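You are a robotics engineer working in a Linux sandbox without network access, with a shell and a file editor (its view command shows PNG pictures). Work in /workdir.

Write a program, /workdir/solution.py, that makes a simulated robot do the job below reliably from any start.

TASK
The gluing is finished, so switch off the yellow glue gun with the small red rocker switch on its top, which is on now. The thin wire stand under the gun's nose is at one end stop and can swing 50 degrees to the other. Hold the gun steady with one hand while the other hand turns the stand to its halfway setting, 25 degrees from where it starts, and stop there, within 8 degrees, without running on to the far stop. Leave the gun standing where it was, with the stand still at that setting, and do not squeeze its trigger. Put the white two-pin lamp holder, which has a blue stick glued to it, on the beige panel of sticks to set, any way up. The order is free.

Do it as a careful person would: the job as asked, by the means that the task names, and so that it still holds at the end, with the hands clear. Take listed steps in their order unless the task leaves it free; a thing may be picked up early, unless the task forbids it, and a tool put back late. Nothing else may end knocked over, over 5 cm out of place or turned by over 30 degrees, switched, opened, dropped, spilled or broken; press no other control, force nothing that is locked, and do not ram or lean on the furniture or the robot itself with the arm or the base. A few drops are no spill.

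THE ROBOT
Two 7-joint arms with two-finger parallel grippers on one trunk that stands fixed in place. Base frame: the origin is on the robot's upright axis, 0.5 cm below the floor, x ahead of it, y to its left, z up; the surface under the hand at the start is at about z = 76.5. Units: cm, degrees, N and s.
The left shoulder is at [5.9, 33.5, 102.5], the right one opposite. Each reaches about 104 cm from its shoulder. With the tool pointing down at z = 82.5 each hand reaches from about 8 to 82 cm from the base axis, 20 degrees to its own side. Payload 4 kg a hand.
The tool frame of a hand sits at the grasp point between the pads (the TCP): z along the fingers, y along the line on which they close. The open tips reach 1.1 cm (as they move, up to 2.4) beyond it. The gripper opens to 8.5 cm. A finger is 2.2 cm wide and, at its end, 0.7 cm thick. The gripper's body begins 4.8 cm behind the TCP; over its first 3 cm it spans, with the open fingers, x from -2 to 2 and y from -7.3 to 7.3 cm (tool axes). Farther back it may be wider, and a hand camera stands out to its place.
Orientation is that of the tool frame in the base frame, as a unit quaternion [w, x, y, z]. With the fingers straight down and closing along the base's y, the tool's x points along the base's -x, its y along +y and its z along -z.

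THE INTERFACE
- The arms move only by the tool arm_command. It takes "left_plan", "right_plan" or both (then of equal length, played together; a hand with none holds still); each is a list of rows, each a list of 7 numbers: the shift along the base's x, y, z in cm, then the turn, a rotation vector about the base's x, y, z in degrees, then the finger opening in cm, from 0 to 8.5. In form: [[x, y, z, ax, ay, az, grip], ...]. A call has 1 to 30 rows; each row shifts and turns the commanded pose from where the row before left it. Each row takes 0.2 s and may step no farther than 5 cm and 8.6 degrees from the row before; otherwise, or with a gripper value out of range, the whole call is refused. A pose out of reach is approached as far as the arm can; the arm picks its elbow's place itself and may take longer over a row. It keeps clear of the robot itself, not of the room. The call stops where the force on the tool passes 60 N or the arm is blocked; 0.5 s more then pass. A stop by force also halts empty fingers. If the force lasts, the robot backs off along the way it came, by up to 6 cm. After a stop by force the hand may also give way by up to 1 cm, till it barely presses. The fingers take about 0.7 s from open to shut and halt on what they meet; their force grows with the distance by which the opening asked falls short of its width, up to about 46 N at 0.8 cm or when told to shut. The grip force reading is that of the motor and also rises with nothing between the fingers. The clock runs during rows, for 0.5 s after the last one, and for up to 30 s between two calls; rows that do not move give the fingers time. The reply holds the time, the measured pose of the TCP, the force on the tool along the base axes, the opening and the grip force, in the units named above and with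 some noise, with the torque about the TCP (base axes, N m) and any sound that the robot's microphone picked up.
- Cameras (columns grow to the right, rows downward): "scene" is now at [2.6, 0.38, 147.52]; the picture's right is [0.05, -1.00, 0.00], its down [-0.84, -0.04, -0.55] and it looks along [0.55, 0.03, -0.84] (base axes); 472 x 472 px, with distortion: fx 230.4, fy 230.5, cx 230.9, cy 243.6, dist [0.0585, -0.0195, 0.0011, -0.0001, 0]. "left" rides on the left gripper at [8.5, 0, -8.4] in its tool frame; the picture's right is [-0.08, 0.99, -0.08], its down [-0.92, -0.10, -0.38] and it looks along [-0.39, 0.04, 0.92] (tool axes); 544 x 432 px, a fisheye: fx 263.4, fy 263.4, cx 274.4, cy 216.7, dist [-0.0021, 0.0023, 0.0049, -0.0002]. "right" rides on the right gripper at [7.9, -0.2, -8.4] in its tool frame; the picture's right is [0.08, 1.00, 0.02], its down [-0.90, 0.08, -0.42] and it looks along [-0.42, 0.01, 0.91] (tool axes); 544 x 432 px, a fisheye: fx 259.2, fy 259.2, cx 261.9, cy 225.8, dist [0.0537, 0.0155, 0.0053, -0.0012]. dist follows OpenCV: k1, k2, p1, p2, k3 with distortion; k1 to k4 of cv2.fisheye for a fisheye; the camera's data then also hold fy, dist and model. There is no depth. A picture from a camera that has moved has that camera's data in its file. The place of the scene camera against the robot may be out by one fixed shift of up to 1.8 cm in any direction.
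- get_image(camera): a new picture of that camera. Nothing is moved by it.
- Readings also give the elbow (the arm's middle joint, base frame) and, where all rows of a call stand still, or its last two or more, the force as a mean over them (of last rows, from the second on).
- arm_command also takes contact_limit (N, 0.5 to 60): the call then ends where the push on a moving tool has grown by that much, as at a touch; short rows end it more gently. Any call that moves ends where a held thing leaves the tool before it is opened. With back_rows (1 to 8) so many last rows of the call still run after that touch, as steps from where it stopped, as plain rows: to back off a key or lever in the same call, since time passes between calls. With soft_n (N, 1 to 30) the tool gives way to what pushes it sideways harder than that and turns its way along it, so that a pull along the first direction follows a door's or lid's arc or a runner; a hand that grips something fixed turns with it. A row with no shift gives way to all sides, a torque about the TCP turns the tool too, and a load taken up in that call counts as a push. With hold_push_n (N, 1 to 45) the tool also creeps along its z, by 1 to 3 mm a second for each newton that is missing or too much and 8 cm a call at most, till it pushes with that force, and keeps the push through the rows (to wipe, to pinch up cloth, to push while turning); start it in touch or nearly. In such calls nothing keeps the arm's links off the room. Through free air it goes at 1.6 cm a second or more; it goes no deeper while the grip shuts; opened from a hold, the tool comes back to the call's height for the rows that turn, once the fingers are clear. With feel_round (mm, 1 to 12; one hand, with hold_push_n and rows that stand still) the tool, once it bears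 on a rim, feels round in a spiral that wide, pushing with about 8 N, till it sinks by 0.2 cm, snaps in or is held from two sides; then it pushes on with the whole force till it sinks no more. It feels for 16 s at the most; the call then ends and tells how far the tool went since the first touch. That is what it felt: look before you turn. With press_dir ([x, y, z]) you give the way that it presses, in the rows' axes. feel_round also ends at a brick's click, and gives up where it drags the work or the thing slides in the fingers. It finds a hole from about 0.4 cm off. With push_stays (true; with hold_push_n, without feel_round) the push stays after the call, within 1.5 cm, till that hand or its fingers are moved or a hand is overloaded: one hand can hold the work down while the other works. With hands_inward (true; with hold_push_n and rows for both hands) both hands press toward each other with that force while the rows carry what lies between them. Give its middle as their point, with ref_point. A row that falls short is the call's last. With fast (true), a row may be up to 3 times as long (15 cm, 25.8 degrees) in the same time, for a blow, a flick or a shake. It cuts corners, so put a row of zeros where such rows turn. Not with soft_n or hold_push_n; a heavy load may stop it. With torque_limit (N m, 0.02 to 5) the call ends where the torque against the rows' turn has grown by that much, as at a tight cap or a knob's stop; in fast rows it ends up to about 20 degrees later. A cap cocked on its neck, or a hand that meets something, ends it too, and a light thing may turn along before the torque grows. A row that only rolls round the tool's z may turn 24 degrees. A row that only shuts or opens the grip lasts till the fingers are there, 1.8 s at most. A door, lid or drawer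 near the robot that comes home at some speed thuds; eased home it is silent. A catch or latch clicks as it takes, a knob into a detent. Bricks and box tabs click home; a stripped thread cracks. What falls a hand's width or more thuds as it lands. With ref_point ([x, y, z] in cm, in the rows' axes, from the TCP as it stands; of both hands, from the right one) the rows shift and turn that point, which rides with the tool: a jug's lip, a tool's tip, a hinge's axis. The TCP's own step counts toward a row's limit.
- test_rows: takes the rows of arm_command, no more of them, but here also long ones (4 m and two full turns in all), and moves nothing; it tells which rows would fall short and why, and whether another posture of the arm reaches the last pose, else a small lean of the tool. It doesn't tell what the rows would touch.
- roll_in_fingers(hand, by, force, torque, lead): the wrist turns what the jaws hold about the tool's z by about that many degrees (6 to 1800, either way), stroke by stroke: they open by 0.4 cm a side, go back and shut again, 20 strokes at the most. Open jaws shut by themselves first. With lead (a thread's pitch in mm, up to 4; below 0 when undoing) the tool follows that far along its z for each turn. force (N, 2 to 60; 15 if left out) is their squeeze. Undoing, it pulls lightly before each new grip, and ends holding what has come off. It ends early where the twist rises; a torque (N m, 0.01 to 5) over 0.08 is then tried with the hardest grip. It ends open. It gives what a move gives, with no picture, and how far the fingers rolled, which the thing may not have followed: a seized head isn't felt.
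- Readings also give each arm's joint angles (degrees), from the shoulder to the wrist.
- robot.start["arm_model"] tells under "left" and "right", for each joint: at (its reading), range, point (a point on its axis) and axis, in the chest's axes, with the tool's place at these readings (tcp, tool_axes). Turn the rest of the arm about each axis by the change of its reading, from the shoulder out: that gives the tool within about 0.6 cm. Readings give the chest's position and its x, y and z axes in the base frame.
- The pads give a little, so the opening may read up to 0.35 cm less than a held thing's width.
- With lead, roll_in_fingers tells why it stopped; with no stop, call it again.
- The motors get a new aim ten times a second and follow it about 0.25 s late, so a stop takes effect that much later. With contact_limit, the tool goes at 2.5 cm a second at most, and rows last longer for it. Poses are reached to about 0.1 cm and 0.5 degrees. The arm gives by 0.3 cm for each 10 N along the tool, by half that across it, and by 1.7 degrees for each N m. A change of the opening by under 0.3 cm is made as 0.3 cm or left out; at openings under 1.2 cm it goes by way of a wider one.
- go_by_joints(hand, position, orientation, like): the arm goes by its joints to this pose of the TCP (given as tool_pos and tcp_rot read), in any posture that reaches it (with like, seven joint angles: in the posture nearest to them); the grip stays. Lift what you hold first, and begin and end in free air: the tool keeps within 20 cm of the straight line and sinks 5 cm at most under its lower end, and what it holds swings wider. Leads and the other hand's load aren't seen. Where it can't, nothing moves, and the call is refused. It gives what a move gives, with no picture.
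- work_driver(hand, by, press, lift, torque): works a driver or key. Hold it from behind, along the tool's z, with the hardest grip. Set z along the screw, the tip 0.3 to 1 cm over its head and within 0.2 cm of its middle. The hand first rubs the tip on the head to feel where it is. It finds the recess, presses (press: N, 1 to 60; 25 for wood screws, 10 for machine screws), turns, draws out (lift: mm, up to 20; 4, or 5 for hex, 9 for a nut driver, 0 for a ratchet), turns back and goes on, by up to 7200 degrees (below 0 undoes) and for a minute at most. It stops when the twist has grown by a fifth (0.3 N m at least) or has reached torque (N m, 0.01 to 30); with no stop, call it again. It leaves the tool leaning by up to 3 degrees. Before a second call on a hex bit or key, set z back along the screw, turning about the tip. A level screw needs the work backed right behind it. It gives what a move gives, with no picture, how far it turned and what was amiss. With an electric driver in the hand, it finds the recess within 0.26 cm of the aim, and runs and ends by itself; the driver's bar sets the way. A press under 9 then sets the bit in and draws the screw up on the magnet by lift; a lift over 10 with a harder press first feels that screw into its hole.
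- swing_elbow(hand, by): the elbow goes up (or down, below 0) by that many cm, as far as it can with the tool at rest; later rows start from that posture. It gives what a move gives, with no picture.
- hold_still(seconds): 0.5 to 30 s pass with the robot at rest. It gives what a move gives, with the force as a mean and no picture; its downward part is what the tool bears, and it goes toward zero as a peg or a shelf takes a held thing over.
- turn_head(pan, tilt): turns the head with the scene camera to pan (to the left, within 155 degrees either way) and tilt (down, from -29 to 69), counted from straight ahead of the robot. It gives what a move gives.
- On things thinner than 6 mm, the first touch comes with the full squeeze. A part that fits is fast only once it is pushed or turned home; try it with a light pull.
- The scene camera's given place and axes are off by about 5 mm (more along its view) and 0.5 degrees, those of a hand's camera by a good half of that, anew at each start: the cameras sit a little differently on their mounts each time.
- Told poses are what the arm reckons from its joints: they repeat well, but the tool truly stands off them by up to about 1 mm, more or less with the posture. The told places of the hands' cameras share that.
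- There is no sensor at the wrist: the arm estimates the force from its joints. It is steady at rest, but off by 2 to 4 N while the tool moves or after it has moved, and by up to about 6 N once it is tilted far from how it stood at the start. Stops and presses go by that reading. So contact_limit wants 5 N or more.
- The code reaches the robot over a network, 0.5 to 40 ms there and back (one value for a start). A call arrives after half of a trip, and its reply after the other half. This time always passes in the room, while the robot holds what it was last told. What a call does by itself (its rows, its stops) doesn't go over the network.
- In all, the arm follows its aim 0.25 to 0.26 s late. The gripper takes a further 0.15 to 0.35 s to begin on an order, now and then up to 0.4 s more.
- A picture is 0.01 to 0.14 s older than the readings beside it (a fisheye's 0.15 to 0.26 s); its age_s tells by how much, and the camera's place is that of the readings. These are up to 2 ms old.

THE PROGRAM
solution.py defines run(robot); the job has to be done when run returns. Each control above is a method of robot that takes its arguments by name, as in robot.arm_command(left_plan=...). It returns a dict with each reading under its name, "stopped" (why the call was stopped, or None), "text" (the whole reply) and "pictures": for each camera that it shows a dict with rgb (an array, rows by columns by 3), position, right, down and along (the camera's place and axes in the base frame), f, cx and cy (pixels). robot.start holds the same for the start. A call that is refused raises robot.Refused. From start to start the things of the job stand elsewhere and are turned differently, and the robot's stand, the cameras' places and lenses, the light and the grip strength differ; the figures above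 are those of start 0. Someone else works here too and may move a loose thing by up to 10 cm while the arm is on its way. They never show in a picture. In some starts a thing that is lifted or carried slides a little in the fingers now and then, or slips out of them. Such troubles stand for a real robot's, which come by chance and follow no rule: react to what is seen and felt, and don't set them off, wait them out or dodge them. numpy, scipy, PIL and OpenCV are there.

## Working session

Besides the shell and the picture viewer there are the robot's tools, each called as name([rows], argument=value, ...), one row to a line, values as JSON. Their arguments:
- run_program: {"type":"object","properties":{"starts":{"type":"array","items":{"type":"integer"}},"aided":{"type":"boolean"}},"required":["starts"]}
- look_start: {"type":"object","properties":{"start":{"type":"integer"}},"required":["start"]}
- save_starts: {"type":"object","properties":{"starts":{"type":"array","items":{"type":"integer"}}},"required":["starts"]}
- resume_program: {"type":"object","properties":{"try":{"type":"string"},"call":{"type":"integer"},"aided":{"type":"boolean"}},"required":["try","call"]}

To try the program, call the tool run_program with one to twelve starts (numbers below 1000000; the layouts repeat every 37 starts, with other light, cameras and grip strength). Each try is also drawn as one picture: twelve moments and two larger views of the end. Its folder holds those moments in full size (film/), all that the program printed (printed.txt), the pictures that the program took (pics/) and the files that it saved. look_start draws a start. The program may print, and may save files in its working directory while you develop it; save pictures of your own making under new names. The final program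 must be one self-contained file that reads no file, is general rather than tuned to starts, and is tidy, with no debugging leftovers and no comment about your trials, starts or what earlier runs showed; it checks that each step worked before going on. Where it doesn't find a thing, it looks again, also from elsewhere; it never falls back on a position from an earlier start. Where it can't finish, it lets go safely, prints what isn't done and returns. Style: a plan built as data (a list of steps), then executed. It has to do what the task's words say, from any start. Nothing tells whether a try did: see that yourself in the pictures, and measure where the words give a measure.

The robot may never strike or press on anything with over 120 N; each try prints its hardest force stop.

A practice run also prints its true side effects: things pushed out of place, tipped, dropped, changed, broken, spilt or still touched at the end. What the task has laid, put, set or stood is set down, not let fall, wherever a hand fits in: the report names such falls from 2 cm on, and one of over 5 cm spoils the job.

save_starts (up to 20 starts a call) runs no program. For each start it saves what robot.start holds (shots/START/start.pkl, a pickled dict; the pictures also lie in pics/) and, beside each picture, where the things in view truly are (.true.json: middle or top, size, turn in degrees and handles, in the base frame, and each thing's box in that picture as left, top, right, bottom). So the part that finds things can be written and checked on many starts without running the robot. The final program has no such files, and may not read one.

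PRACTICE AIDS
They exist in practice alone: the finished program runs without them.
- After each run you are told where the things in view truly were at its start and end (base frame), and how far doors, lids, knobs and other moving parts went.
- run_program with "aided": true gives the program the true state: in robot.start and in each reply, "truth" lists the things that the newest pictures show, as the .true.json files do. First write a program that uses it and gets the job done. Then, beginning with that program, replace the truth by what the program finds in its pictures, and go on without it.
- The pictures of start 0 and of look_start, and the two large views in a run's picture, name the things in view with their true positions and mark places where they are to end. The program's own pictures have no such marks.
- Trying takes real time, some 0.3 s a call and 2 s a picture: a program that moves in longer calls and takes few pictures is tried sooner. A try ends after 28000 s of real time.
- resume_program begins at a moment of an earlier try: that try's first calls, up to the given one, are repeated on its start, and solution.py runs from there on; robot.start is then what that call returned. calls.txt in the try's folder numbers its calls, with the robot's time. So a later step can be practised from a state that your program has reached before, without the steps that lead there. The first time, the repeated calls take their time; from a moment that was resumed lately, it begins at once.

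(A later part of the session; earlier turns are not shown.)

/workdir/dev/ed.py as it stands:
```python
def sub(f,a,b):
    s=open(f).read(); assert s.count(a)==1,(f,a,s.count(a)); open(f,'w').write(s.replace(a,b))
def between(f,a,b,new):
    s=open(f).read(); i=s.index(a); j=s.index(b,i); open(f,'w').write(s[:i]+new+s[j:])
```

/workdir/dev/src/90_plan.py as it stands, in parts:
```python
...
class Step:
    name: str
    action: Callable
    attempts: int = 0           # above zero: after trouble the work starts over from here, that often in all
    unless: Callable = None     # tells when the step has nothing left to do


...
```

run_program(starts=[119,120,121,122,123,124,125,126,127,128,129,130], aided=false)

```text
start 119: the program ran to its end; ended at 360 s after 292 calls; force stops 0; side effects: none; picture: runs/030_start119/film.png
truly, at the start (base frame, cm): glue gun middle [83.8, -10.5, 79.0], turned 76.0 degrees; wire stand middle [85.4, -4.1, 76.5], turned to 0.0 degrees (shut 0.0, open 50.0); lamp holder middle [79.4, 13.7, 78.0], turned 169.0 degrees; stick panel middle [33.1, 18.9, 75.4], turned 114.0 degrees; stick lamp shade middle [49.1, 24.7, 79.6], turned -131.0 degrees; bead jar lid middle [64.8, 16.4, 84.1], turned -144.0 degrees; bead jar middle [64.8, 16.4, 79.9], turned -144.0 degrees; hot glue stick middle [58.5, -26.2, 76.1], turned -96.0 degrees; hot glue stick middle [60.1, -26.6, 76.1], turned -94.0 degrees; popsicle stick middle [58.2, 4.9, 75.3], turned -105.0 degrees; popsicle stick middle [60.8, -7.5, 75.3], turned -15.0 degrees; refill tray middle [61.0, -26.7, 76.0], turned -95.0 degrees; hot glue stick middle [61.8, -26.9, 76.1], turned -96.0 degrees; hot glue stick middle [63.5, -26.7, 76.1], turned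 -94.0 degrees; popsicle stick middle [65.9, -14.8, 75.3], turned -14.0 degrees; popsicle stick middle [67.0, 4.3, 75.3], turned -133.0 degrees
truly, at the end (base frame, cm): glue gun middle [83.6, -10.1, 78.8], turned 75.0 degrees; lamp holder middle [33.0, 18.5, 78.4], turned 169.0 degrees; stick panel middle [33.1, 18.9, 75.4], turned 114.0 degrees; stick lamp shade middle [49.1, 24.7, 79.6], turned -131.0 degrees; wooden peg middle [57.9, -41.7, 75.7], turned -88.0 degrees; brown peg jaw middle [58.8, -41.4, 75.7], turned to -0.0 degrees (shut 0.0, open 19.0); beige peg jaw middle [54.9, -47.2, 75.7], turned to -0.0 degrees (shut 0.0, open 19.0); wooden peg middle [54.5, -48.1, 75.7], turned -38.0 degrees; bead jar lid middle [64.8, 16.4, 84.1], turned -144.0 degrees; hot glue stick middle [58.5, -26.2, 76.1], turned -96.0 degrees; hot glue stick middle [60.1, -26.6, 76.1], turned -94.0 degrees; hot glue stick middle [61.8, -26.9, 76.1], turned -96.0 degrees; hot glue stick middle [63.5, -26.7, 76.1], turned -94.0 degrees; refill tray middle [61.0, -26.7, 76.0], turned -95.0 degrees; popsicle stick middle [60.1, 52.1, 75.3], turned -52.0 degrees; square-ended popsicle stick middle [33.4, 20.1, 78.4], turned 3.0 degrees
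truly, parts that move: wire stand turns from 0 (shut) to 50 (open) degrees: 0 at the start, 0 to 25.3 on the way, 25.3 at the end; brown peg jaw turns from 0 (shut) to 19 (open) degrees: -0 at the start, -0 to -0 on the way, -0 at the end; beige peg jaw turns from 0 (shut) to 19 (open) degrees: -0 at the start, -0 to -0 on the way, -0 at the end; glue gun switch turns from -10 (shut) to 10 (open) degrees: 10 at the start, -10 to 10 on the way, -10 at the end; glue gun trigger turns from 0 (shut) to 20 (open) degrees: -0 at the start, -0 to -0 on the way, -0 at the end; first table socket switch turns from -10 (shut) to 10 (open) degrees: -10 at the start, -10 to -10 on the way, -10 at the end; second table socket switch turns from -10 (shut) to 10 (open) degrees: -10 at the start, -10 to -10 on the way, -10 at the end; third table socket switch turns from -10 (shut) to 10 (open) degrees: -10 at the start, -10 to -10 on the way, -10 at the end
All done.

start 120: the program ran to its end; ended at 339 s after 270 calls; force stops 0; side effects: none; picture: runs/030_start120/film.png
truly, at the start (base frame, cm): glue gun middle [83.7, -12.1, 80.8], turned 85.0 degrees; wire stand middle [84.3, -5.5, 78.2], turned to 0.0 degrees (shut 0.0, open 50.0); lamp holder middle [77.6, 10.6, 79.7], turned 175.0 degrees; stick panel middle [33.2, -4.6, 77.2], turned 52.0 degrees; lid middle [62.8, 6.8, 98.0], turned 98.0 degrees; stick lamp shade middle [43.2, 27.4, 81.4], turned -130.0 degrees; water bottle middle [62.8, 6.8, 87.6], turned 98.0 degrees; popsicle stick middle [54.2, -22.7, 77.1], turned 34.0 degrees; popsicle stick middle [61.0, -0.6, 77.1], turned -151.0 degrees; hot glue stick middle [60.9, -31.3, 77.9], turned -88.0 degrees; hot glue stick middle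 [62.6, -31.4, 77.9], turned -86.0 degrees; refill tray middle [63.5, -31.3, 77.8], turned -87.0 degrees; popsicle stick middle [65.2, -20.2, 77.1], turned 23.0 degrees; hot glue stick middle [64.3, -31.5, 77.9], turned -88.0 degrees; hot glue stick middle [66.0, -31.0, 77.9], turned -86.0 degrees; beige peg jaw middle [57.4, -43.0, 77.5], turned to -0.0 degrees (shut 0.0, open 19.0)
truly, at the end (base frame, cm): glue gun middle [83.3, -11.9, 80.6], turned 84.0 degrees; lamp holder middle [33.1, -4.1, 80.1], turned 175.0 degrees; stick panel middle [33.2, -4.6, 77.2], turned 52.0 degrees; stick lamp shade middle [43.2, 27.4, 81.4], turned -130.0 degrees; wooden peg middle [57.1, -43.9, 77.5], turned -34.0 degrees; beige peg jaw middle [57.4, -43.0, 77.5], turned to -0.0 degrees (shut 0.0, open 19.0); hot glue stick middle [60.9, -31.3, 77.9], turned -88.0 degrees; popsicle stick middle [57.8, 44.8, 77.1], turned -23.0 degrees; lid middle [62.8, 6.8, 98.0], turned 98.0 degrees; hot glue stick middle [62.6, -31.4, 77.9], turned -86.0 degrees; hot glue stick middle [64.3, -31.5, 77.9], turned -88.0 degrees; popsicle stick middle [58.1, 47.7, 77.1], turned -5.0 degrees; wooden peg middle [62.1, -53.9, 77.5], turned -138.0 degrees; refill tray middle [63.5, -31.3, 77.8], turned -87.0 degrees; hot glue stick middle [66.0, -31.0, 77.9], turned -86.0 degrees; brown peg jaw middle [62.9, -54.4, 77.5], turned to -0.0 degrees (shut 0.0, open 19.0)
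truly, parts that move: wire stand turns from 0 (shut) to 50 (open) degrees: 0 at the start, 0 to 26.8 on the way, 26.8 at the end; beige peg jaw turns from 0 (shut) to 19 (open) degrees: -0 at the start, -0 to -0 on the way, -0 at the end; brown peg jaw turns from 0 (shut) to 19 (open) degrees: -0 at the start, -0 to -0 on the way, -0 at the end; glue gun switch turns from -10 (shut) to 10 (open) degrees: 10 at the start, -10 to 10 on the way, -10 at the end; glue gun trigger turns from 0 (shut) to 20 (open) degrees: -0 at the start, -0 to -0 on the way, -0 at the end; first table socket switch turns from -10 (shut) to 10 (open) degrees: -10 at the start, -10 to -10 on the way, -10 at the end; second table socket switch turns from -10 (shut) to 10 (open) degrees: -10 at the start, -10 to -10 on the way, -10 at the end; third table socket switch turns from -10 (shut) to 10 (open) degrees: -10 at the start, -10 to -10 on the way, -10 at the end
All done.

start 121: the program ran to its end; ended at 321 s after 270 calls; force stops 0; side effects: none; picture: runs/030_start121/film.png
truly, at the start (base frame, cm): glue gun switch middle [83.0, -4.6, 88.9], turned to 10.0 degrees (shut -10.0, open 10.0); glue gun middle [82.7, -5.3, 80.4], turned 86.0 degrees; wire stand middle [83.3, 1.3, 77.8], turned to 0.0 degrees (shut 0.0, open 50.0); lamp holder middle [75.3, 18.7, 79.3], turned 151.0 degrees; stick panel middle [38.7, 0.1, 76.8], turned -131.0 degrees; stick lamp shade middle [41.0, 20.3, 81.0], turned -66.0 degrees; popsicle stick middle [54.1, 8.0, 76.7], turned 169.0 degrees; popsicle stick middle [59.7, -12.6, 76.7], turned 38.0 degrees; hot glue stick middle [60.3, -24.9, 77.5], turned -87.0 degrees; hot glue stick middle [62.0, -25.0, 77.5],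 turned -85.0 degrees; popsicle stick middle [61.3, -7.7, 76.7], turned -2.0 degrees; refill tray middle [62.9, -24.9, 77.4], turned -86.0 degrees; hot glue stick middle [63.7, -25.1, 77.5], turned -87.0 degrees; beige peg jaw middle [52.4, -38.0, 77.1], turned to -0.0 degrees (shut 0.0, open 19.0); hot glue stick middle [65.4, -24.6, 77.5], turned -85.0 degrees; wooden peg middle [51.9, -38.8, 77.1], turned -45.0 degrees
truly, at the end (base frame, cm): glue gun middle [82.8, -5.3, 80.3], turned 84.0 degrees; lamp holder middle [39.0, 0.3, 79.7], turned 151.0 degrees; stick panel middle [38.7, 0.1, 76.8], turned -131.0 degrees; wooden peg middle [51.9, -38.8, 77.1], turned -45.0 degrees; beige peg jaw middle [52.4, -38.0, 77.1], turned to -0.0 degrees (shut 0.0, open 19.0); wooden peg middle [57.5, -37.6, 77.1], turned -53.0 degrees; brown peg jaw middle [58.1, -36.8, 77.1], turned to -0.0 degrees (shut 0.0, open 19.0); stick lamp shade middle [41.0, 20.3, 81.0], turned -66.0 degrees; popsicle stick middle [58.4, 47.8, 76.7], turned -68.0 degrees; hot glue stick middle [60.3, -24.9, 77.5], turned -87.0 degrees; hot glue stick middle [62.0, -25.0, 77.5], turned -85.0 degrees; popsicle stick middle [56.2, 54.0, 76.7], turned -4.0 degrees; hot glue stick middle [63.7, -25.1, 77.5], turned -87.0 degrees; refill tray middle [62.9, -24.9, 77.4], turned -86.0 degrees; hot glue stick middle [65.4, -24.6, 77.5], turned -85.0 degrees; popsicle stick middle [52.9, 58.2, 76.7], turned 15.0 degrees
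truly, parts that move: glue gun switch turns from -10 (shut) to 10 (open) degrees: 10 at the start, -10 to 10 on the way, -10 at the end; wire stand turns from 0 (shut) to 50 (open) degrees: 0 at the start, 0 to 21.8 on the way, 21.8 at the end; beige peg jaw turns from 0 (shut) to 19 (open) degrees: -0 at the start, -0 to -0 on the way, -0 at the end; brown peg jaw turns from 0 (shut) to 19 (open) degrees: -0 at the start, -0 to -0 on the way, -0 at the end; glue gun trigger turns from 0 (shut) to 20 (open) degrees: -0 at the start, -0 to -0 on the way, -0 at the end; first table socket switch turns from -10 (shut) to 10 (open) degrees: -10 at the start, -10 to -10 on the way, -10 at the end; second table socket switch turns from -10 (shut) to 10 (open) degrees: -10 at the start, -10 to -10 on the way, -10 at the end; third table socket switch turns from -10 (shut) to 10 (open) degrees: -10 at the start, -10 to -10 on the way, -10 at the end
All done.

start 122: the program ran to its end; ended at 352 s after 292 calls; force stops 0; side effects: none; picture: runs/030_start122/film.png
truly, at the start (base frame, cm): glue gun middle [80.2, -10.1, 80.6], turned 83.0 degrees; wire stand middle [81.0, -3.5, 78.1], turned to 0.0 degrees (shut 0.0, open 50.0); lamp holder middle [71.8, 14.0, 79.6], turned 166.0 degrees; stick panel middle [32.2, 9.5, 77.0], turned -76.0 degrees; popsicle stick middle [48.9, -18.1, 76.9], turned 4.0 degrees; stick lamp shade middle [44.4, 28.9, 81.2], turned -64.0 degrees; hot glue stick middle [56.7, -28.5, 77.7], turned -90.0 degrees; popsicle stick middle [62.0, -16.2, 76.9], turned 5.0 degrees; hot glue stick middle [58.5, -28.7, 77.7], turned -88.0 degrees; refill tray middle [59.4, -28.7, 77.6], turned -89.0 degrees; hot glue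 stick middle [60.2, -28.9, 77.7], turned -90.0 degrees; popsicle stick middle [60.8, -3.1, 76.9], turned 174.0 degrees; hot glue stick middle [61.8, -28.4, 77.7], turned -88.0 degrees; popsicle stick middle [60.2, 2.5, 76.9], turned -136.0 degrees; hot glue stick middle [79.9, -13.7, 89.1], turned 83.0 degrees; square-ended popsicle stick middle [72.3, 15.6, 79.6], turned 0.0 degrees
truly, at the end (base frame, cm): glue gun middle [80.2, -9.9, 80.5], turned 83.0 degrees; lamp holder middle [32.4, 9.4, 80.0], turned 166.0 degrees; stick panel middle [32.2, 9.5, 77.0], turned -76.0 degrees; stick lamp shade middle [44.4, 28.9, 81.2], turned -64.0 degrees; wooden peg middle [59.4, -44.0, 77.3], turned -79.0 degrees; brown peg jaw middle [60.2, -43.6, 77.3], turned to -0.0 degrees (shut 0.0, open 19.0); popsicle stick middle [52.4, 41.9, 76.9], turned -15.0 degrees; beige peg jaw middle [49.0, -47.2, 77.3], turned to -0.0 degrees (shut 0.0, open 19.0); wooden peg middle [48.1, -47.0, 77.3], turned -118.0 degrees; hot glue stick middle [56.7, -28.5, 77.7], turned -90.0 degrees; hot glue stick middle [58.5, -28.7, 77.7], turned -88.0 degrees; hot glue stick middle [60.2, -28.9, 77.7], turned -90.0 degrees; hot glue stick middle [61.8, -28.4, 77.7], turned -88.0 degrees; refill tray middle [59.4, -28.7, 77.6], turned -89.0 degrees; popsicle stick middle [56.6, 50.5, 76.9], turned -7.0 degrees; popsicle stick middle [53.5, 54.9, 76.9], turned 12.0 degrees
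truly, parts that move: wire stand turns from 0 (shut) to 50 (open) degrees: 0 at the start, 0 to 24.4 on the way, 24.4 at the end; brown peg jaw turns from 0 (shut) to 19 (open) degrees: -0 at the start, -0 to -0 on the way, -0 at the end; beige peg jaw turns from 0 (shut) to 19 (open) degrees: -0 at the start, -0 to -0 on the way, -0 at the end; glue gun switch turns from -10 (shut) to 10 (open) degrees: 10 at the start, -10 to 10 on the way, -10 at the end; glue gun trigger turns from 0 (shut) to 20 (open) degrees: -0 at the start, -0 to -0 on the way, -0 at the end; first table socket switch turns from -10 (shut) to 10 (open) degrees: -10 at the start, -10 to -10 on the way, -10 at the end; second table socket switch turns from -10 (shut) to 10 (open) degrees: -10 at the start, -10 to -10 on the way, -10 at the end; third table socket switch turns from -10 (shut) to 10 (open) degrees: -10 at the start, -10 to -10 on the way, -10 at the end
All done.

start 123: the program ran to its end; ended at 398 s after 337 calls; force stops 0; side effects: none; picture: runs/030_start123/film.png
truly, at the start (base frame, cm): glue gun middle [83.4, -6.4, 80.6], turned 85.0 degrees; lamp holder middle [75.6, 18.1, 79.5], turned 178.0 degrees; stick panel middle [30.7, 6.6, 76.9], turned 42.0 degrees; lid middle [65.3, -8.1, 97.8], turned -78.0 degrees; hot glue stick middle [60.6, -25.7, 77.7], turned -88.0 degrees; water bottle middle [64.9, -8.2, 87.5], turned -78.0 degrees; hot glue stick middle [62.3, -25.8, 77.7], turned -86.0 degrees; hot glue stick middle [64.1, -25.9, 77.7], turned -88.0 degrees; refill tray middle [63.2, -25.7, 77.5], turned -87.0 degrees; hot glue stick middle [65.7, -25.4, 77.7], turned -86.0 degrees; bead jar lid middle [60.3, 11.1, 85.6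], turned -65.0 degrees; stick lamp shade middle [46.0, 22.3, 81.1], turned -102.0 degrees; popsicle stick middle [57.7, -9.5, 76.9], turned 4.0 degrees; beige peg jaw middle [50.9, -43.7, 77.2], turned to -0.0 degrees (shut 0.0, open 19.0); wooden peg middle [50.5, -44.5, 77.2], turned -39.0 degrees; popsicle stick middle [66.2, -15.1, 76.8], turned -19.0 degrees
truly, at the end (base frame, cm): glue gun middle [83.3, -6.3, 80.4], turned 82.0 degrees; lamp holder middle [30.8, 7.1, 79.9], turned -178.0 degrees; stick panel middle [30.7, 6.6, 76.9], turned 42.0 degrees; stick lamp shade middle [46.0, 22.3, 81.1], turned -102.0 degrees; beige peg jaw middle [50.9, -43.7, 77.2], turned to -0.0 degrees (shut 0.0, open 19.0); wooden peg middle [50.5, -44.5, 77.2], turned -39.0 degrees; wooden peg middle [60.3, -46.1, 77.2], turned -107.0 degrees; brown peg jaw middle [61.2, -46.1, 77.2], turned to -0.0 degrees (shut 0.0, open 19.0); popsicle stick middle [48.6, 47.2, 76.8], turned -30.0 degrees; lid middle [65.3, -8.1, 97.8], turned -78.0 degrees; hot glue stick middle [60.6, -25.7, 77.7], turned -88.0 degrees; hot glue stick middle [62.3, -25.8, 77.7], turned -86.0 degrees; bead jar lid middle [60.3, 11.1, 85.6], turned -65.0 degrees; hot glue stick middle [64.1, -25.9, 77.7], turned -88.0 degrees; popsicle stick middle [57.9, 53.3, 76.8], turned -5.0 degrees; refill tray middle [63.2, -25.7, 77.5], turned -87.0 degrees
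truly, parts that move: beige peg jaw turns from 0 (shut) to 19 (open) degrees: -0 at the start, -0 to -0 on the way, -0 at the end; brown peg jaw turns from 0 (shut) to 19 (open) degrees: -0 at the start, -0 to -0 on the way, -0 at the end; glue gun switch turns from -10 (shut) to 10 (open) degrees: 10 at the start, -10 to 10 on the way, -10 at the end; glue gun trigger turns from 0 (shut) to 20 (open) degrees: -0 at the start, -0 to -0 on the way, -0 at the end; wire stand turns from 0 (shut) to 50 (open) degrees: 0 at the start, 0 to 27.6 on the way, 27.6 at the end; first table socket switch turns from -10 (shut) to 10 (open) degrees: -10 at the start, -10 to -10 on the way, -10 at the end; second table socket switch turns from -10 (shut) to 10 (open) degrees: -10 at the start, -10 to -10 on the way, -10 at the end; third table socket switch turns from -10 (shut) to 10 (open) degrees: -10 at the start, -10 to -10 on the way, -10 at the end
All done.

start 124: the program ran to its end; ended at 330 s after 270 calls; force stops 0; side effects: none; picture: runs/030_start124/film.png
truly, at the start (base frame, cm): glue gun middle [83.0, -9.0, 80.5], turned 79.0 degrees; wire stand middle [84.3, -2.5, 78.0], turned to 0.0 degrees (shut 0.0, open 50.0); lamp holder middle [76.6, 13.9, 79.5], turned 172.0 degrees; stick panel middle [37.8, 9.5, 76.9], turned -44.0 degrees; lid middle [57.1, 13.7, 97.7], turned -63.0 degrees; stick lamp shade middle [44.0, 29.4, 81.1], turned -120.0 degrees; water bottle middle [57.1, 13.7, 87.4], turned -63.0 degrees; popsicle stick middle [55.1, 5.0, 76.8], turned 156.0 degrees; popsicle stick middle [57.2, 47.3, 76.8], turned -36.0 degrees; popsicle stick middle [54.1, -6.6, 76.8], turned 11.0 degrees; popsicle stick middle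 [57.8, -14.5, 76.8], turned 14.0 degrees; hot glue stick middle [58.6, -26.1, 77.6], turned -93.0 degrees; hot glue stick middle [60.3, -26.3, 77.6], turned -91.0 degrees; refill tray middle [61.2, -26.4, 77.5], turned -92.0 degrees; hot glue stick middle [62.0, -26.6, 77.6], turned -93.0 degrees; square-ended popsicle stick middle [77.0, 15.5, 79.5], turned 6.0 degrees
truly, at the end (base frame, cm): glue gun middle [82.9, -8.8, 80.4], turned 78.0 degrees; lamp holder middle [37.8, 9.1, 79.9], turned 172.0 degrees; stick panel middle [37.8, 9.5, 76.9], turned -44.0 degrees; lid middle [57.1, 13.7, 97.7], turned -63.0 degrees; stick lamp shade middle [44.0, 29.4, 81.1], turned -120.0 degrees; wooden peg middle [58.9, -42.0, 77.2], turned -118.0 degrees; beige peg jaw middle [59.7, -42.2, 77.2], turned to -0.0 degrees (shut 0.0, open 19.0); wooden peg middle [60.0, -49.5, 77.2], turned -85.0 degrees; brown peg jaw middle [60.8, -49.2, 77.2], turned to -0.0 degrees (shut 0.0, open 19.0); water bottle middle [57.1, 13.7, 87.4], turned -63.0 degrees; popsicle stick middle [57.2, 47.3, 76.8], turned -36.0 degrees; hot glue stick middle [58.6, -26.1, 77.6], turned -93.0 degrees; hot glue stick middle [60.3, -26.3, 77.6], turned -91.0 degrees; hot glue stick middle [62.0, -26.6, 77.6], turned -93.0 degrees; refill tray middle [61.2, -26.4, 77.5], turned -92.0 degrees; hot glue stick middle [63.7, -26.2, 77.6], turned -91.0 degrees
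truly, parts that move: wire stand turns from 0 (shut) to 50 (open) degrees: 0 at the start, 0 to 24.6 on the way, 24.6 at the end; beige peg jaw turns from 0 (shut) to 19 (open) degrees: -0 at the start, -0 to -0 on the way, -0 at the end; brown peg jaw turns from 0 (shut) to 19 (open) degrees: -0 at the start, -0 to -0 on the way, -0 at the end; glue gun switch turns from -10 (shut) to 10 (open) degrees: 10 at the start, -10 to 10 on the way, -10 at the end; glue gun trigger turns from 0 (shut) to 20 (open) degrees: -0 at the start, -0 to -0 on the way, -0 at the end; first table socket switch turns from -10 (shut) to 10 (open) degrees: -10 at the start, -10 to -10 on the way, -10 at the end; second table socket switch turns from -10 (shut) to 10 (open) degrees: -10 at the start, -10 to -10 on the way, -10 at the end; third table socket switch turns from -10 (shut) to 10 (open) degrees: -10 at the start, -10 to -10 on the way, -10 at the end
All done.

start 125: the program ran to its end; ended at 333 s after 270 calls; force stops 0; side effects: none; picture: runs/030_start125/film.png
truly, at the start (base frame, cm): glue gun middle [80.3, -12.0, 80.4], turned 76.0 degrees; wire stand middle [82.0, -5.6, 77.8], turned to 0.0 degrees (shut 0.0, open 50.0); lamp holder middle [77.6, 10.7, 79.3], turned 169.0 degrees; stick panel middle [38.6, -5.7, 76.8], turned 88.0 degrees; lid middle [63.9, -2.0, 97.6], turned -133.0 degrees; water bottle middle [63.9, -2.0, 87.2], turned -133.0 degrees; stick lamp shade middle [48.3, 29.8, 81.0], turned -92.0 degrees; popsicle stick middle [55.4, 4.3, 76.7], turned 170.0 degrees; popsicle stick middle [52.4, -17.8, 76.7], turned 23.0 degrees; hot glue stick middle [54.9, -27.5, 77.5], turned -96.0 degrees; hot glue stick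 middle [56.5, -27.9, 77.5], turned -94.0 degrees; hot glue stick middle [58.2, -28.3, 77.5], turned -96.0 degrees; refill tray middle [57.4, -28.0, 77.4], turned -95.0 degrees; wooden peg middle [50.1, -37.4, 77.1], turned -84.0 degrees; beige peg jaw middle [50.9, -37.1, 77.1], turned to -0.0 degrees (shut 0.0, open 19.0); popsicle stick middle [56.7, -12.3, 76.7], turned 41.0 degrees
truly, at the end (base frame, cm): glue gun middle [80.4, -11.9, 80.3], turned 76.0 degrees; lamp holder middle [38.4, -5.3, 79.7], turned 169.0 degrees; stick panel middle [38.6, -5.7, 76.8], turned 88.0 degrees; stick lamp shade middle [48.3, 29.8, 81.0], turned -92.0 degrees; beige peg jaw middle [50.9, -37.1, 77.1], turned to -0.0 degrees (shut 0.0, open 19.0); brown peg jaw middle [51.7, -47.6, 77.1], turned to -0.0 degrees (shut 0.0, open 19.0); wooden peg middle [50.9, -47.4, 77.1], turned -121.0 degrees; wooden peg middle [50.1, -37.4, 77.1], turned -84.0 degrees; popsicle stick middle [58.6, 43.9, 76.7], turned 20.0 degrees; hot glue stick middle [58.2, -28.3, 77.5], turned -96.0 degrees; hot glue stick middle [56.5, -27.9, 77.5], turned -94.0 degrees; hot glue stick middle [54.9, -27.5, 77.5], turned -96.0 degrees; hot glue stick middle [59.9, -28.0, 77.5], turned -94.0 degrees; refill tray middle [57.4, -28.0, 77.4], turned -95.0 degrees; popsicle stick middle [64.2, 50.9, 76.7], turned -13.0 degrees; glue gun cord middle [77.7, -46.0, 78.6]
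truly, parts that move: wire stand turns from 0 (shut) to 50 (open) degrees: 0 at the start, 0 to 22 on the way, 22 at the end; beige peg jaw turns from 0 (shut) to 19 (open) degrees: -0 at the start, -0 to -0 on the way, -0 at the end; brown peg jaw turns from 0 (shut) to 19 (open) degrees: -0 at the start, -0 to -0 on the way, -0 at the end; glue gun switch turns from -10 (shut) to 10 (open) degrees: 10 at the start, -10 to 10 on the way, -10 at the end; glue gun trigger turns from 0 (shut) to 20 (open) degrees: -0 at the start, -0 to -0 on the way, -0 at the end; first table socket switch turns from -10 (shut) to 10 (open) degrees: -10 at the start, -10 to -10 on the way, -10 at the end; second table socket switch turns from -10 (shut) to 10 (open) degrees: -10 at the start, -10 to -10 on the way, -10 at the end; third table socket switch turns from -10 (shut) to 10 (open) degrees: -10 at the start, -10 to -10 on the way, -10 at the end
All done.

start 126: the program ran to its end; ended at 405 s after 329 calls; force stops 0; side effects: none; picture: runs/030_start126/film.png
truly, at the start (base frame, cm): glue gun switch middle [79.8, -13.4, 88.9], turned to 10.0 degrees (shut -10.0, open 10.0); glue gun middle [79.4, -14.1, 80.5], turned 77.0 degrees; wire stand middle [80.9, -7.6, 77.9], turned to 0.0 degrees (shut 0.0, open 50.0); lamp holder middle [72.9, 9.3, 79.4], turned 145.0 degrees; stick panel middle [31.6, 2.2, 76.9], turned 47.0 degrees; popsicle stick middle [50.6, -19.0, 76.8], turned 15.0 degrees; hot glue stick middle [54.4, -30.3, 77.6], turned -95.0 degrees; popsicle stick middle [55.0, -19.5, 76.8], turned 19.0 degrees; hot glue stick middle [56.1, -30.6, 77.6], turned -93.0 degrees; hot glue stick middle [57.8, -30.9, 77.6], turned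 -95.0 degrees; refill tray middle [57.0, -30.6, 77.5], turned -94.0 degrees; hot glue stick middle [59.5, -30.6, 77.6], turned -93.0 degrees; beige peg jaw middle [46.8, -41.1, 77.2], turned to -0.0 degrees (shut 0.0, open 19.0); wooden peg middle [46.0, -41.6, 77.2], turned -73.0 degrees; hot glue stick middle [78.8, -17.7, 89.0], turned 77.0 degrees; stick lamp shade middle [47.5, 23.9, 81.1], turned -106.0 degrees
truly, at the end (base frame, cm): glue gun middle [79.4, -13.9, 80.4], turned 77.0 degrees; lamp holder middle [31.9, 2.4, 79.8], turned 145.0 degrees; stick panel middle [31.6, 2.2, 76.9], turned 47.0 degrees; stick lamp shade middle [47.5, 23.9, 81.1], turned -106.0 degrees; bead jar lid middle [68.3, 24.9, 85.6], turned 116.0 degrees; beige peg jaw middle [46.8, -41.1, 77.2], turned to -0.0 degrees (shut 0.0, open 19.0); wooden peg middle [46.0, -41.6, 77.2], turned -73.0 degrees; popsicle stick middle [53.2, 45.3, 76.8], turned -13.0 degrees; hot glue stick middle [57.8, -30.9, 77.6], turned -95.0 degrees; hot glue stick middle [56.1, -30.6, 77.6], turned -93.0 degrees; hot glue stick middle [54.4, -30.3, 77.6], turned -95.0 degrees; brown peg jaw middle [55.6, -53.0, 77.2], turned to -0.0 degrees (shut 0.0, open 19.0); hot glue stick middle [59.5, -30.6, 77.6], turned -93.0 degrees; wooden peg middle [54.7, -53.5, 77.2], turned -76.0 degrees; refill tray middle [57.0, -30.6, 77.5], turned -94.0 degrees; popsicle stick middle [61.7, 48.4, 76.8], turned -12.0 degrees
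truly, parts that move: glue gun switch turns from -10 (shut) to 10 (open) degrees: 10 at the start, -10 to 10 on the way, -10 at the end; wire stand turns from 0 (shut) to 50 (open) degrees: 0 at the start, 0 to 27.6 on the way, 21.2 at the end; beige peg jaw turns from 0 (shut) to 19 (open) degrees: -0 at the start, -0 to -0 on the way, -0 at the end; brown peg jaw turns from 0 (shut) to 19 (open) degrees: -0 at the start, -0 to -0 on the way, -0 at the end; glue gun trigger turns from 0 (shut) to 20 (open) degrees: -0 at the start, -0 to -0 on the way, -0 at the end; first table socket switch turns from -10 (shut) to 10 (open) degrees: -10 at the start, -10 to -10 on the way, -10 at the end; second table socket switch turns from -10 (shut) to 10 (open) degrees: -10 at the start, -10 to -10 on the way, -10 at the end; third table socket switch turns from -10 (shut) to 10 (open) degrees: -10 at the start, -10 to -10 on the way, -10 at the end
All done.

start 127: the program ran to its end; ended at 330 s after 270 calls; force stops 0; side effects: none; picture: runs/030_start127/film.png
truly, at the start (base frame, cm): glue gun middle [78.7, -10.2, 78.9], turned 82.0 degrees; wire stand middle [79.6, -3.6, 76.3], turned to 0.0 degrees (shut 0.0, open 50.0); lamp holder middle [70.0, 12.7, 77.9], turned 168.0 degrees; stick panel middle [26.7, -10.5, 75.3], turned -70.0 degrees; stick lamp shade middle [46.7, 24.9, 79.5], turned -148.0 degrees; popsicle stick middle [56.2, 7.4, 75.2], turned -158.0 degrees; bead jar lid middle [61.1, -1.3, 84.1], turned -83.0 degrees; square-ended popsicle stick middle [70.4, 14.3, 77.9], turned 2.0 degrees; popsicle stick middle [52.9, -9.2, 75.2], turned 36.0 degrees; hot glue stick middle [55.0, -28.3, 76.0], turned -90.0 degrees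; stick offcut middle [56.4, 43.3, 75.2], turned -178.0 degrees; popsicle stick middle [49.3, 44.7, 75.2], turned 23.0 degrees; bead jar middle [61.1, -1.4, 79.8], turned -83.0 degrees; hot glue stick middle [56.7, -28.5, 76.0], turned -88.0 degrees; popsicle stick middle [58.7, -17.8, 75.2], turned 3.0 degrees; hot glue stick middle [58.4, -28.6, 76.0], turned -90.0 degrees
truly, at the end (base frame, cm): glue gun middle [78.6, -9.9, 78.7], turned 81.0 degrees; lamp holder middle [26.4, -10.2, 78.3], turned 168.0 degrees; stick panel middle [26.7, -10.5, 75.3], turned -70.0 degrees; stick lamp shade middle [46.7, 24.9, 79.5], turned -148.0 degrees; beige peg jaw middle [50.6, -42.5, 75.6], turned to -0.0 degrees (shut 0.0, open 19.0); wooden peg middle [49.8, -42.5, 75.6], turned -111.0 degrees; popsicle stick middle [49.3, 44.7, 75.2], turned 23.0 degrees; brown peg jaw middle [54.0, -51.1, 75.6], turned to -0.0 degrees (shut 0.0, open 19.0); wooden peg middle [53.3, -51.7, 75.6], turned -68.0 degrees; hot glue stick middle [56.7, -28.5, 76.0], turned -88.0 degrees; hot glue stick middle [55.0, -28.3, 76.0], turned -90.0 degrees; hot glue stick middle [58.4, -28.6, 76.0], turned -90.0 degrees; hot glue stick middle [60.1, -28.2, 76.0], turned -88.0 degrees; refill tray middle [57.6, -28.4, 75.9], turned -89.0 degrees; popsicle stick middle [56.1, 50.7, 75.2], turned -7.0 degrees; popsicle stick middle [53.1, 55.2, 75.2], turned 12.0 degrees
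truly, parts that move: wire stand turns from 0 (shut) to 50 (open) degrees: 0 at the start, 0 to 28.7 on the way, 28.7 at the end; beige peg jaw turns from 0 (shut) to 19 (open) degrees: -0 at the start, -0 to -0 on the way, -0 at the end; brown peg jaw turns from 0 (shut) to 19 (open) degrees: -0 at the start, -0 to -0 on the way, -0 at the end; glue gun switch turns from -10 (shut) to 10 (open) degrees: 10 at the start, -10 to 10 on the way, -10 at the end; glue gun trigger turns from 0 (shut) to 20 (open) degrees: -0 at the start, -0 to -0 on the way, -0 at the end; first table socket switch turns from -10 (shut) to 10 (open) degrees: -10 at the start, -10 to -10 on the way, -10 at the end; second table socket switch turns from -10 (shut) to 10 (open) degrees: -10 at the start, -10 to -10 on the way, -10 at the end; third table socket switch turns from -10 (shut) to 10 (open) degrees: -10 at the start, -10 to -10 on the way, -10 at the end
All done.

start 128: the program ran to its end; ended at 366 s after 292 calls; force stops 0; side effects: none; picture: runs/030_start128/film.png
truly, at the start (base frame, cm): glue gun middle [80.4, -15.3, 79.2], turned 75.0 degrees; wire stand middle [82.2, -8.9, 76.6], turned to 0.0 degrees (shut 0.0, open 50.0); lamp holder middle [76.1, 8.9, 78.1], turned 158.0 degrees; stick panel middle [34.1, 8.5, 75.6], turned -93.0 degrees; stick lamp shade middle [48.3, 25.4, 79.8], turned -58.0 degrees; lid middle [62.4, -0.7, 96.4], turned -140.0 degrees; hot glue stick middle [54.8, -30.4, 76.3], turned -97.0 degrees; hot glue stick middle [56.4, -30.8, 76.3], turned -95.0 degrees; popsicle stick middle [49.9, -12.4, 75.5], turned 17.0 degrees; popsicle stick middle [58.5, -18.1, 75.5], turned 14.0 degrees; hot glue stick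 middle [58.1, -31.2, 76.3], turned -97.0 degrees; refill tray middle [57.3, -30.9, 76.2], turned -96.0 degrees; hot glue stick middle [59.8, -31.0, 76.3], turned -95.0 degrees; water bottle middle [62.4, -0.7, 86.0], turned -140.0 degrees; popsicle stick middle [54.2, -3.0, 75.5], turned -114.0 degrees; popsicle stick middle [65.6, -8.5, 75.5], turned -124.0 degrees
truly, at the end (base frame, cm): glue gun middle [80.5, -15.0, 79.0], turned 75.0 degrees; lamp holder middle [33.9, 8.0, 78.5], turned 162.0 degrees; stick panel middle [34.1, 8.5, 75.6], turned -93.0 degrees; stick lamp shade middle [48.3, 25.4, 79.8], turned -58.0 degrees; brown peg jaw middle [52.9, -44.2, 75.9], turned to -0.0 degrees (shut 0.0, open 19.0); wooden peg middle [52.1, -44.6, 75.9], turned -83.0 degrees; hot glue stick middle [58.1, -31.2, 76.3], turned -97.0 degrees; hot glue stick middle [56.4, -30.8, 76.3], turned -95.0 degrees; hot glue stick middle [54.8, -30.4, 76.3], turned -97.0 degrees; hot glue stick middle [59.8, -31.0, 76.3], turned -95.0 degrees; refill tray middle [57.3, -30.9, 76.2], turned -96.0 degrees; beige peg jaw middle [45.5, -49.1, 75.9], turned to -0.0 degrees (shut 0.0, open 19.0); wooden peg middle [44.7, -49.4, 75.9], turned -91.0 degrees; popsicle stick middle [58.4, 46.4, 75.5], turned -28.0 degrees; glue gun cord middle [74.5, -48.2, 77.4]; popsicle stick middle [65.3, 47.9, 75.5], turned -14.0 degrees
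truly, parts that move: wire stand turns from 0 (shut) to 50 (open) degrees: 0 at the start, 0 to 27.1 on the way, 27.1 at the end; brown peg jaw turns from 0 (shut) to 19 (open) degrees: -0 at the start, -0 to -0 on the way, -0 at the end; beige peg jaw turns from 0 (shut) to 19 (open) degrees: -0 at the start, -0 to -0 on the way, -0 at the end; glue gun switch turns from -10 (shut) to 10 (open) degrees: 10 at the start, -10 to 10 on the way, -10 at the end; glue gun trigger turns from 0 (shut) to 20 (open) degrees: -0 at the start, -0 to -0 on the way, -0 at the end; first table socket switch turns from -10 (shut) to 10 (open) degrees: -10 at the start, -10 to -10 on the way, -10 at the end; second table socket switch turns from -10 (shut) to 10 (open) degrees: -10 at the start, -10 to -10 on the way, -10 at the end; third table socket switch turns from -10 (shut) to 10 (open) degrees: -10 at the start, -10 to -10 on the way, -10 at the end
All done.

start 129: the program ran to its end; ended at 334 s after 270 calls; force stops 0; side effects: none; picture: runs/030_start129/film.png
truly, at the start (base frame, cm): glue gun middle [84.5, -16.7, 79.3], turned 75.0 degrees; wire stand middle [86.2, -10.3, 76.8], turned to 0.0 degrees (shut 0.0, open 50.0); lamp holder middle [79.8, 8.9, 78.3], turned 143.0 degrees; stick panel middle [46.8, 7.0, 75.7], turned -89.0 degrees; stick lamp shade middle [53.4, 26.8, 79.9], turned -79.0 degrees; bead jar lid middle [69.2, 1.0, 84.4], turned 132.0 degrees; popsicle stick middle [55.1, -18.9, 75.6], turned -8.0 degrees; hot glue stick middle [58.8, -31.8, 76.5], turned -97.0 degrees; popsicle stick middle [59.8, -1.2, 75.6], turned -100.0 degrees; hot glue stick middle [60.5, -32.2, 76.5], turned -95.0 degrees; bead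 jar middle [69.2, 1.0, 80.2], turned 132.0 degrees; refill tray middle [61.3, -32.3, 76.3], turned -96.0 degrees; hot glue stick middle [62.1, -32.6, 76.5], turned -97.0 degrees; hot glue stick middle [63.9, -32.4, 76.5], turned -95.0 degrees; popsicle stick middle [66.3, -22.6, 75.6], turned -6.0 degrees
truly, at the end (base frame, cm): glue gun middle [84.4, -16.4, 79.2], turned 73.0 degrees; lamp holder middle [46.8, 6.8, 78.7], turned 143.0 degrees; stick panel middle [46.9, 7.0, 75.7], turned -89.0 degrees; stick lamp shade middle [53.4, 26.8, 79.9], turned -79.0 degrees; hot glue stick middle [58.8, -31.8, 76.5], turned -97.0 degrees; hot glue stick middle [60.5, -32.2, 76.5], turned -95.0 degrees; beige peg jaw middle [50.9, -51.3, 76.0], turned to -0.0 degrees (shut 0.0, open 19.0); wooden peg middle [50.0, -51.2, 76.0], turned -113.0 degrees; hot glue stick middle [62.1, -32.6, 76.5], turned -97.0 degrees; wooden peg middle [54.7, -53.3, 76.0], turned -124.0 degrees; brown peg jaw middle [55.5, -53.6, 76.0], turned to -0.0 degrees (shut 0.0, open 19.0); refill tray middle [61.3, -32.3, 76.3], turned -96.0 degrees; hot glue stick middle [63.9, -32.4, 76.5], turned -95.0 degrees; popsicle stick middle [63.4, 38.7, 75.6], turned -61.0 degrees; glue gun cord middle [77.3, -49.2, 77.5]; popsicle stick middle [69.3, 46.5, 75.6], turned -14.0 degrees
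truly, parts that move: wire stand turns from 0 (shut) to 50 (open) degrees: 0 at the start, 0 to 26.2 on the way, 26.2 at the end; beige peg jaw turns from 0 (shut) to 19 (open) degrees: -0 at the start, -0 to -0 on the way, -0 at the end; brown peg jaw turns from 0 (shut) to 19 (open) degrees: -0 at the start, -0 to -0 on the way, -0 at the end; glue gun switch turns from -10 (shut) to 10 (open) degrees: 10 at the start, -10 to 10 on the way, -10 at the end; glue gun trigger turns from 0 (shut) to 20 (open) degrees: -0 at the start, -0 to -0 on the way, -0 at the end; first table socket switch turns from -10 (shut) to 10 (open) degrees: -10 at the start, -10 to -10 on the way, -10 at the end; second table socket switch turns from -10 (shut) to 10 (open) degrees: -10 at the start, -10 to -10 on the way, -10 at the end; third table socket switch turns from -10 (shut) to 10 (open) degrees: -10 at the start, -10 to -10 on the way, -10 at the end
All done.

start 130: the program ran to its end; ended at 369 s after 293 calls; force stops 0; side effects: none; picture: runs/030_start130/film.png
truly, at the start (base frame, cm): glue gun switch middle [79.7, -3.6, 88.3], turned to 10.0 degrees (shut -10.0, open 10.0); glue gun middle [79.5, -4.3, 79.8], turned 84.0 degrees; wire stand middle [80.2, 2.2, 77.3], turned to 0.0 degrees (shut 0.0, open 50.0); lamp holder middle [70.2, 18.3, 78.8], turned 168.0 degrees; stick panel middle [26.8, 10.8, 76.2], turned 178.0 degrees; lid middle [58.1, 6.7, 97.0], turned -94.0 degrees; stick lamp shade middle [36.0, 25.2, 80.4], turned -75.0 degrees; water bottle middle [58.1, 6.7, 86.7], turned -94.0 degrees; popsicle stick middle [55.1, -12.6, 76.1], turned -2.0 degrees; hot glue stick middle [56.8, -23.6, 77.0], turned -88.0 degrees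; popsicle stick middle [58.5, -10.2, 76.1], turned -22.0 degrees; hot glue stick middle [58.5, -23.7, 77.0], turned -86.0 degrees; hot glue stick middle [60.2, -23.8, 77.0], turned -88.0 degrees; refill tray middle [59.4, -23.6, 76.8], turned -87.0 degrees; hot glue stick middle [61.9, -23.3, 77.0], turned -86.0 degrees; popsicle stick middle [49.1, 4.6, 76.1], turned 175.0 degrees
truly, at the end (base frame, cm): glue gun middle [79.6, -4.2, 79.7], turned 84.0 degrees; lamp holder middle [26.1, 11.1, 79.2], turned 168.0 degrees; stick panel middle [26.8, 10.8, 76.2], turned 178.0 degrees; lid middle [58.1, 6.7, 97.0], turned -94.0 degrees; wooden peg middle [59.4, -39.8, 76.6], turned -44.0 degrees; beige peg jaw middle [50.9, -39.1, 76.6], turned to -0.0 degrees (shut 0.0, open 19.0); wooden peg middle [50.3, -39.8, 76.6], turned -59.0 degrees; brown peg jaw middle [59.8, -39.0, 76.6], turned to -0.0 degrees (shut 0.0, open 19.0); stick lamp shade middle [36.0, 25.2, 80.4], turned -75.0 degrees; popsicle stick middle [45.5, 52.7, 76.1], turned -31.0 degrees; hot glue stick middle [56.8, -23.6, 77.0], turned -88.0 degrees; hot glue stick middle [58.5, -23.7, 77.0], turned -86.0 degrees; hot glue stick middle [60.2, -23.8, 77.0], turned -88.0 degrees; popsicle stick middle [54.1, 55.4, 76.1], turned -5.0 degrees; refill tray middle [59.4, -23.6, 76.8], turned -87.0 degrees; hot glue stick middle [61.9, -23.3, 77.0], turned -86.0 degrees
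truly, parts that move: glue gun switch turns from -10 (shut) to 10 (open) degrees: 10 at the start, -10 to 10 on the way, -10 at the end; wire stand turns from 0 (shut) to 50 (open) degrees: 0 at the start, 0 to 24.4 on the way, 24.4 at the end; beige peg jaw turns from 0 (shut) to 19 (open) degrees: -0 at the start, -0 to -0 on the way, -0 at the end; brown peg jaw turns from 0 (shut) to 19 (open) degrees: -0 at the start, -0 to -0 on the way, -0 at the end; glue gun trigger turns from 0 (shut) to 20 (open) degrees: -0 at the start, -0 to -0 on the way, -0 at the end; first table socket switch turns from -10 (shut) to 10 (open) degrees: -10 at the start, -10 to -10 on the way, -10 at the end; second table socket switch turns from -10 (shut) to 10 (open) degrees: -10 at the start, -10 to -10 on the way, -10 at the end; third table socket switch turns from -10 (shut) to 10 (open) degrees: -10 at the start, -10 to -10 on the way, -10 at the end
All done.
```

```bash
cd /workdir/dev; cp ../solution.py sol_030.py; for d in ../runs/025_*; do echo $d $(grep "sight lamp" $d/log.txt | sed -n 2p | sed 's/.*\] \[\(.*\)\] up.*/\1/'); done; ls ../runs/030_start130 ../runs/030_start130/film
```

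```text
../runs/025_start103 76.42 13.8 76.56
../runs/025_start110 69.87 6.18 76.93
../runs/025_start111 76.72 8.52 76.43
../runs/025_start112 75.9 7.95 76.78
../runs/025_start113 78.05 14.86 76.69
../runs/025_start114 74.38 15.69 76.44
../runs/025_start115 79.06 11.67 76.79
../runs/025_start116 75.62 13.09 76.73
../runs/025_start117 71.85 6.71 75.34
../runs/025_start118 78.02 10.76 76.14
../runs/030_start130:
calls.txt
film
film.png
pics
printed.txt
solution.py

../runs/030_start130/film:
00_0s.png
01_27s.png
02_48s.png
03_88s.png
04_116s.png
05_138s.png
06_161s.png
07_197s.png
08_236s.png
09_280s.png
10_328s.png
11_369s.png
```

save_starts(starts=[130])

```text
shots/130: start.pkl, pics/000_scene.true.json, pics/000_right.true.json, pics/000_left.true.json
```

View /workdir/runs/030_start130/film.png

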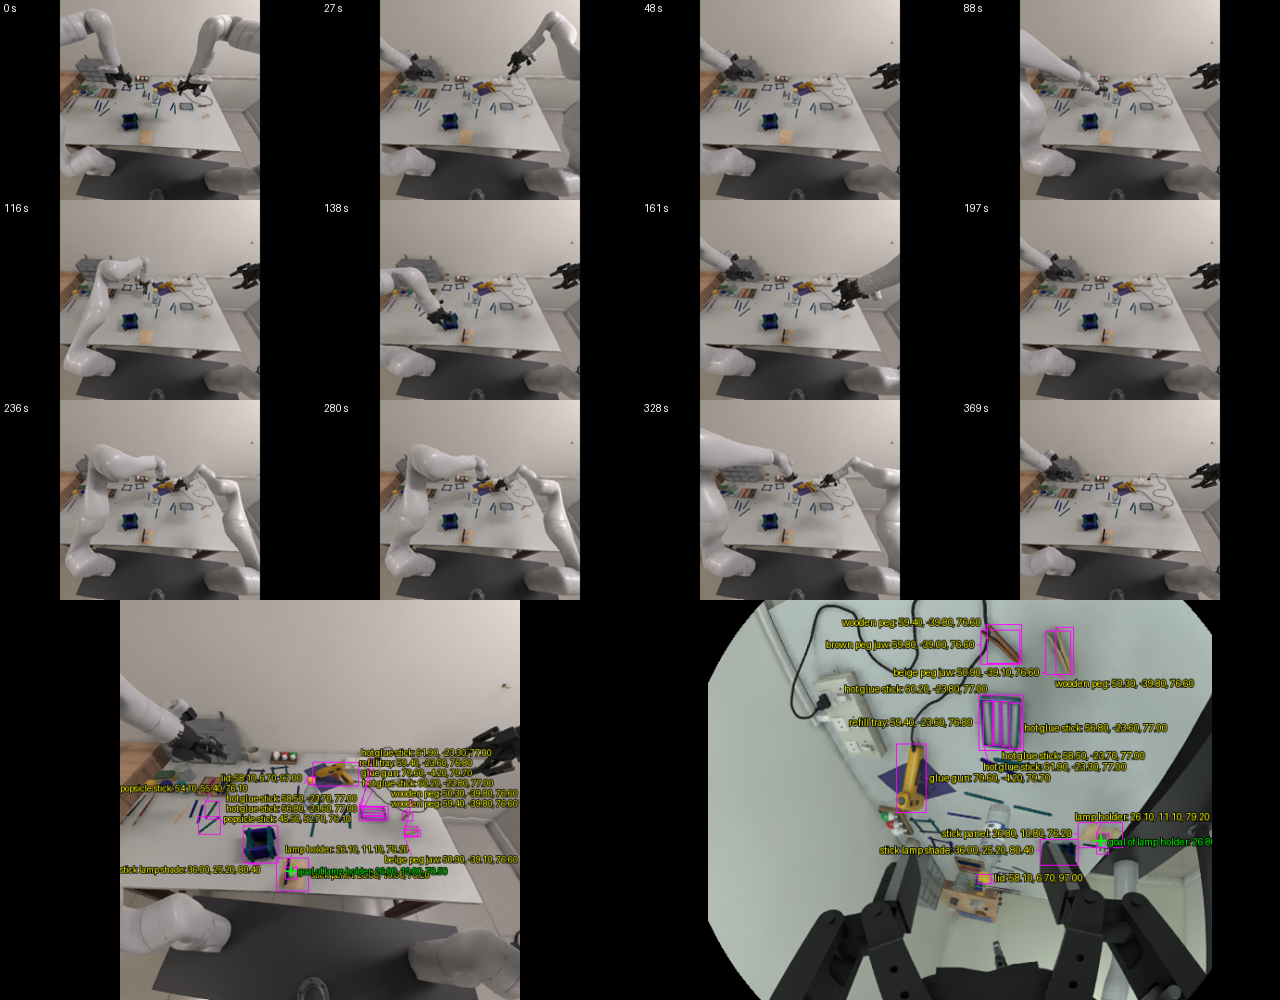

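```bash
cd /workdir/dev && python - <<'E'
from ed import sub
sub('src/90_plan.py','attempts: int = 0           #','attempts: int = 0  #')
sub('src/90_plan.py','unless: Callable = None     #','unless: Callable = None  #')
E
cat src/*.py > ../solution.py; python lint.py; diff sol_030.py ../solution.py; md5sum ../solution.py; grep -nE "open\(|pickle|truth|np\.(load|save)|import os" ../solution.py
```

```text
unused top ['run']
triple blank [] '" if undone else "All done.")\n'
1301,1302c1301,1302
<     attempts: int = 0           # above zero: after trouble the work starts over from here, that often in all
<     unless: Callable = None     # tells when the step has nothing left to do
---
>     attempts: int = 0  # above zero: after trouble the work starts over from here, that often in all
>     unless: Callable = None  # tells when the step has nothing left to do
f568567d97cd21a793e6b5d6ca834550  ../solution.py
```

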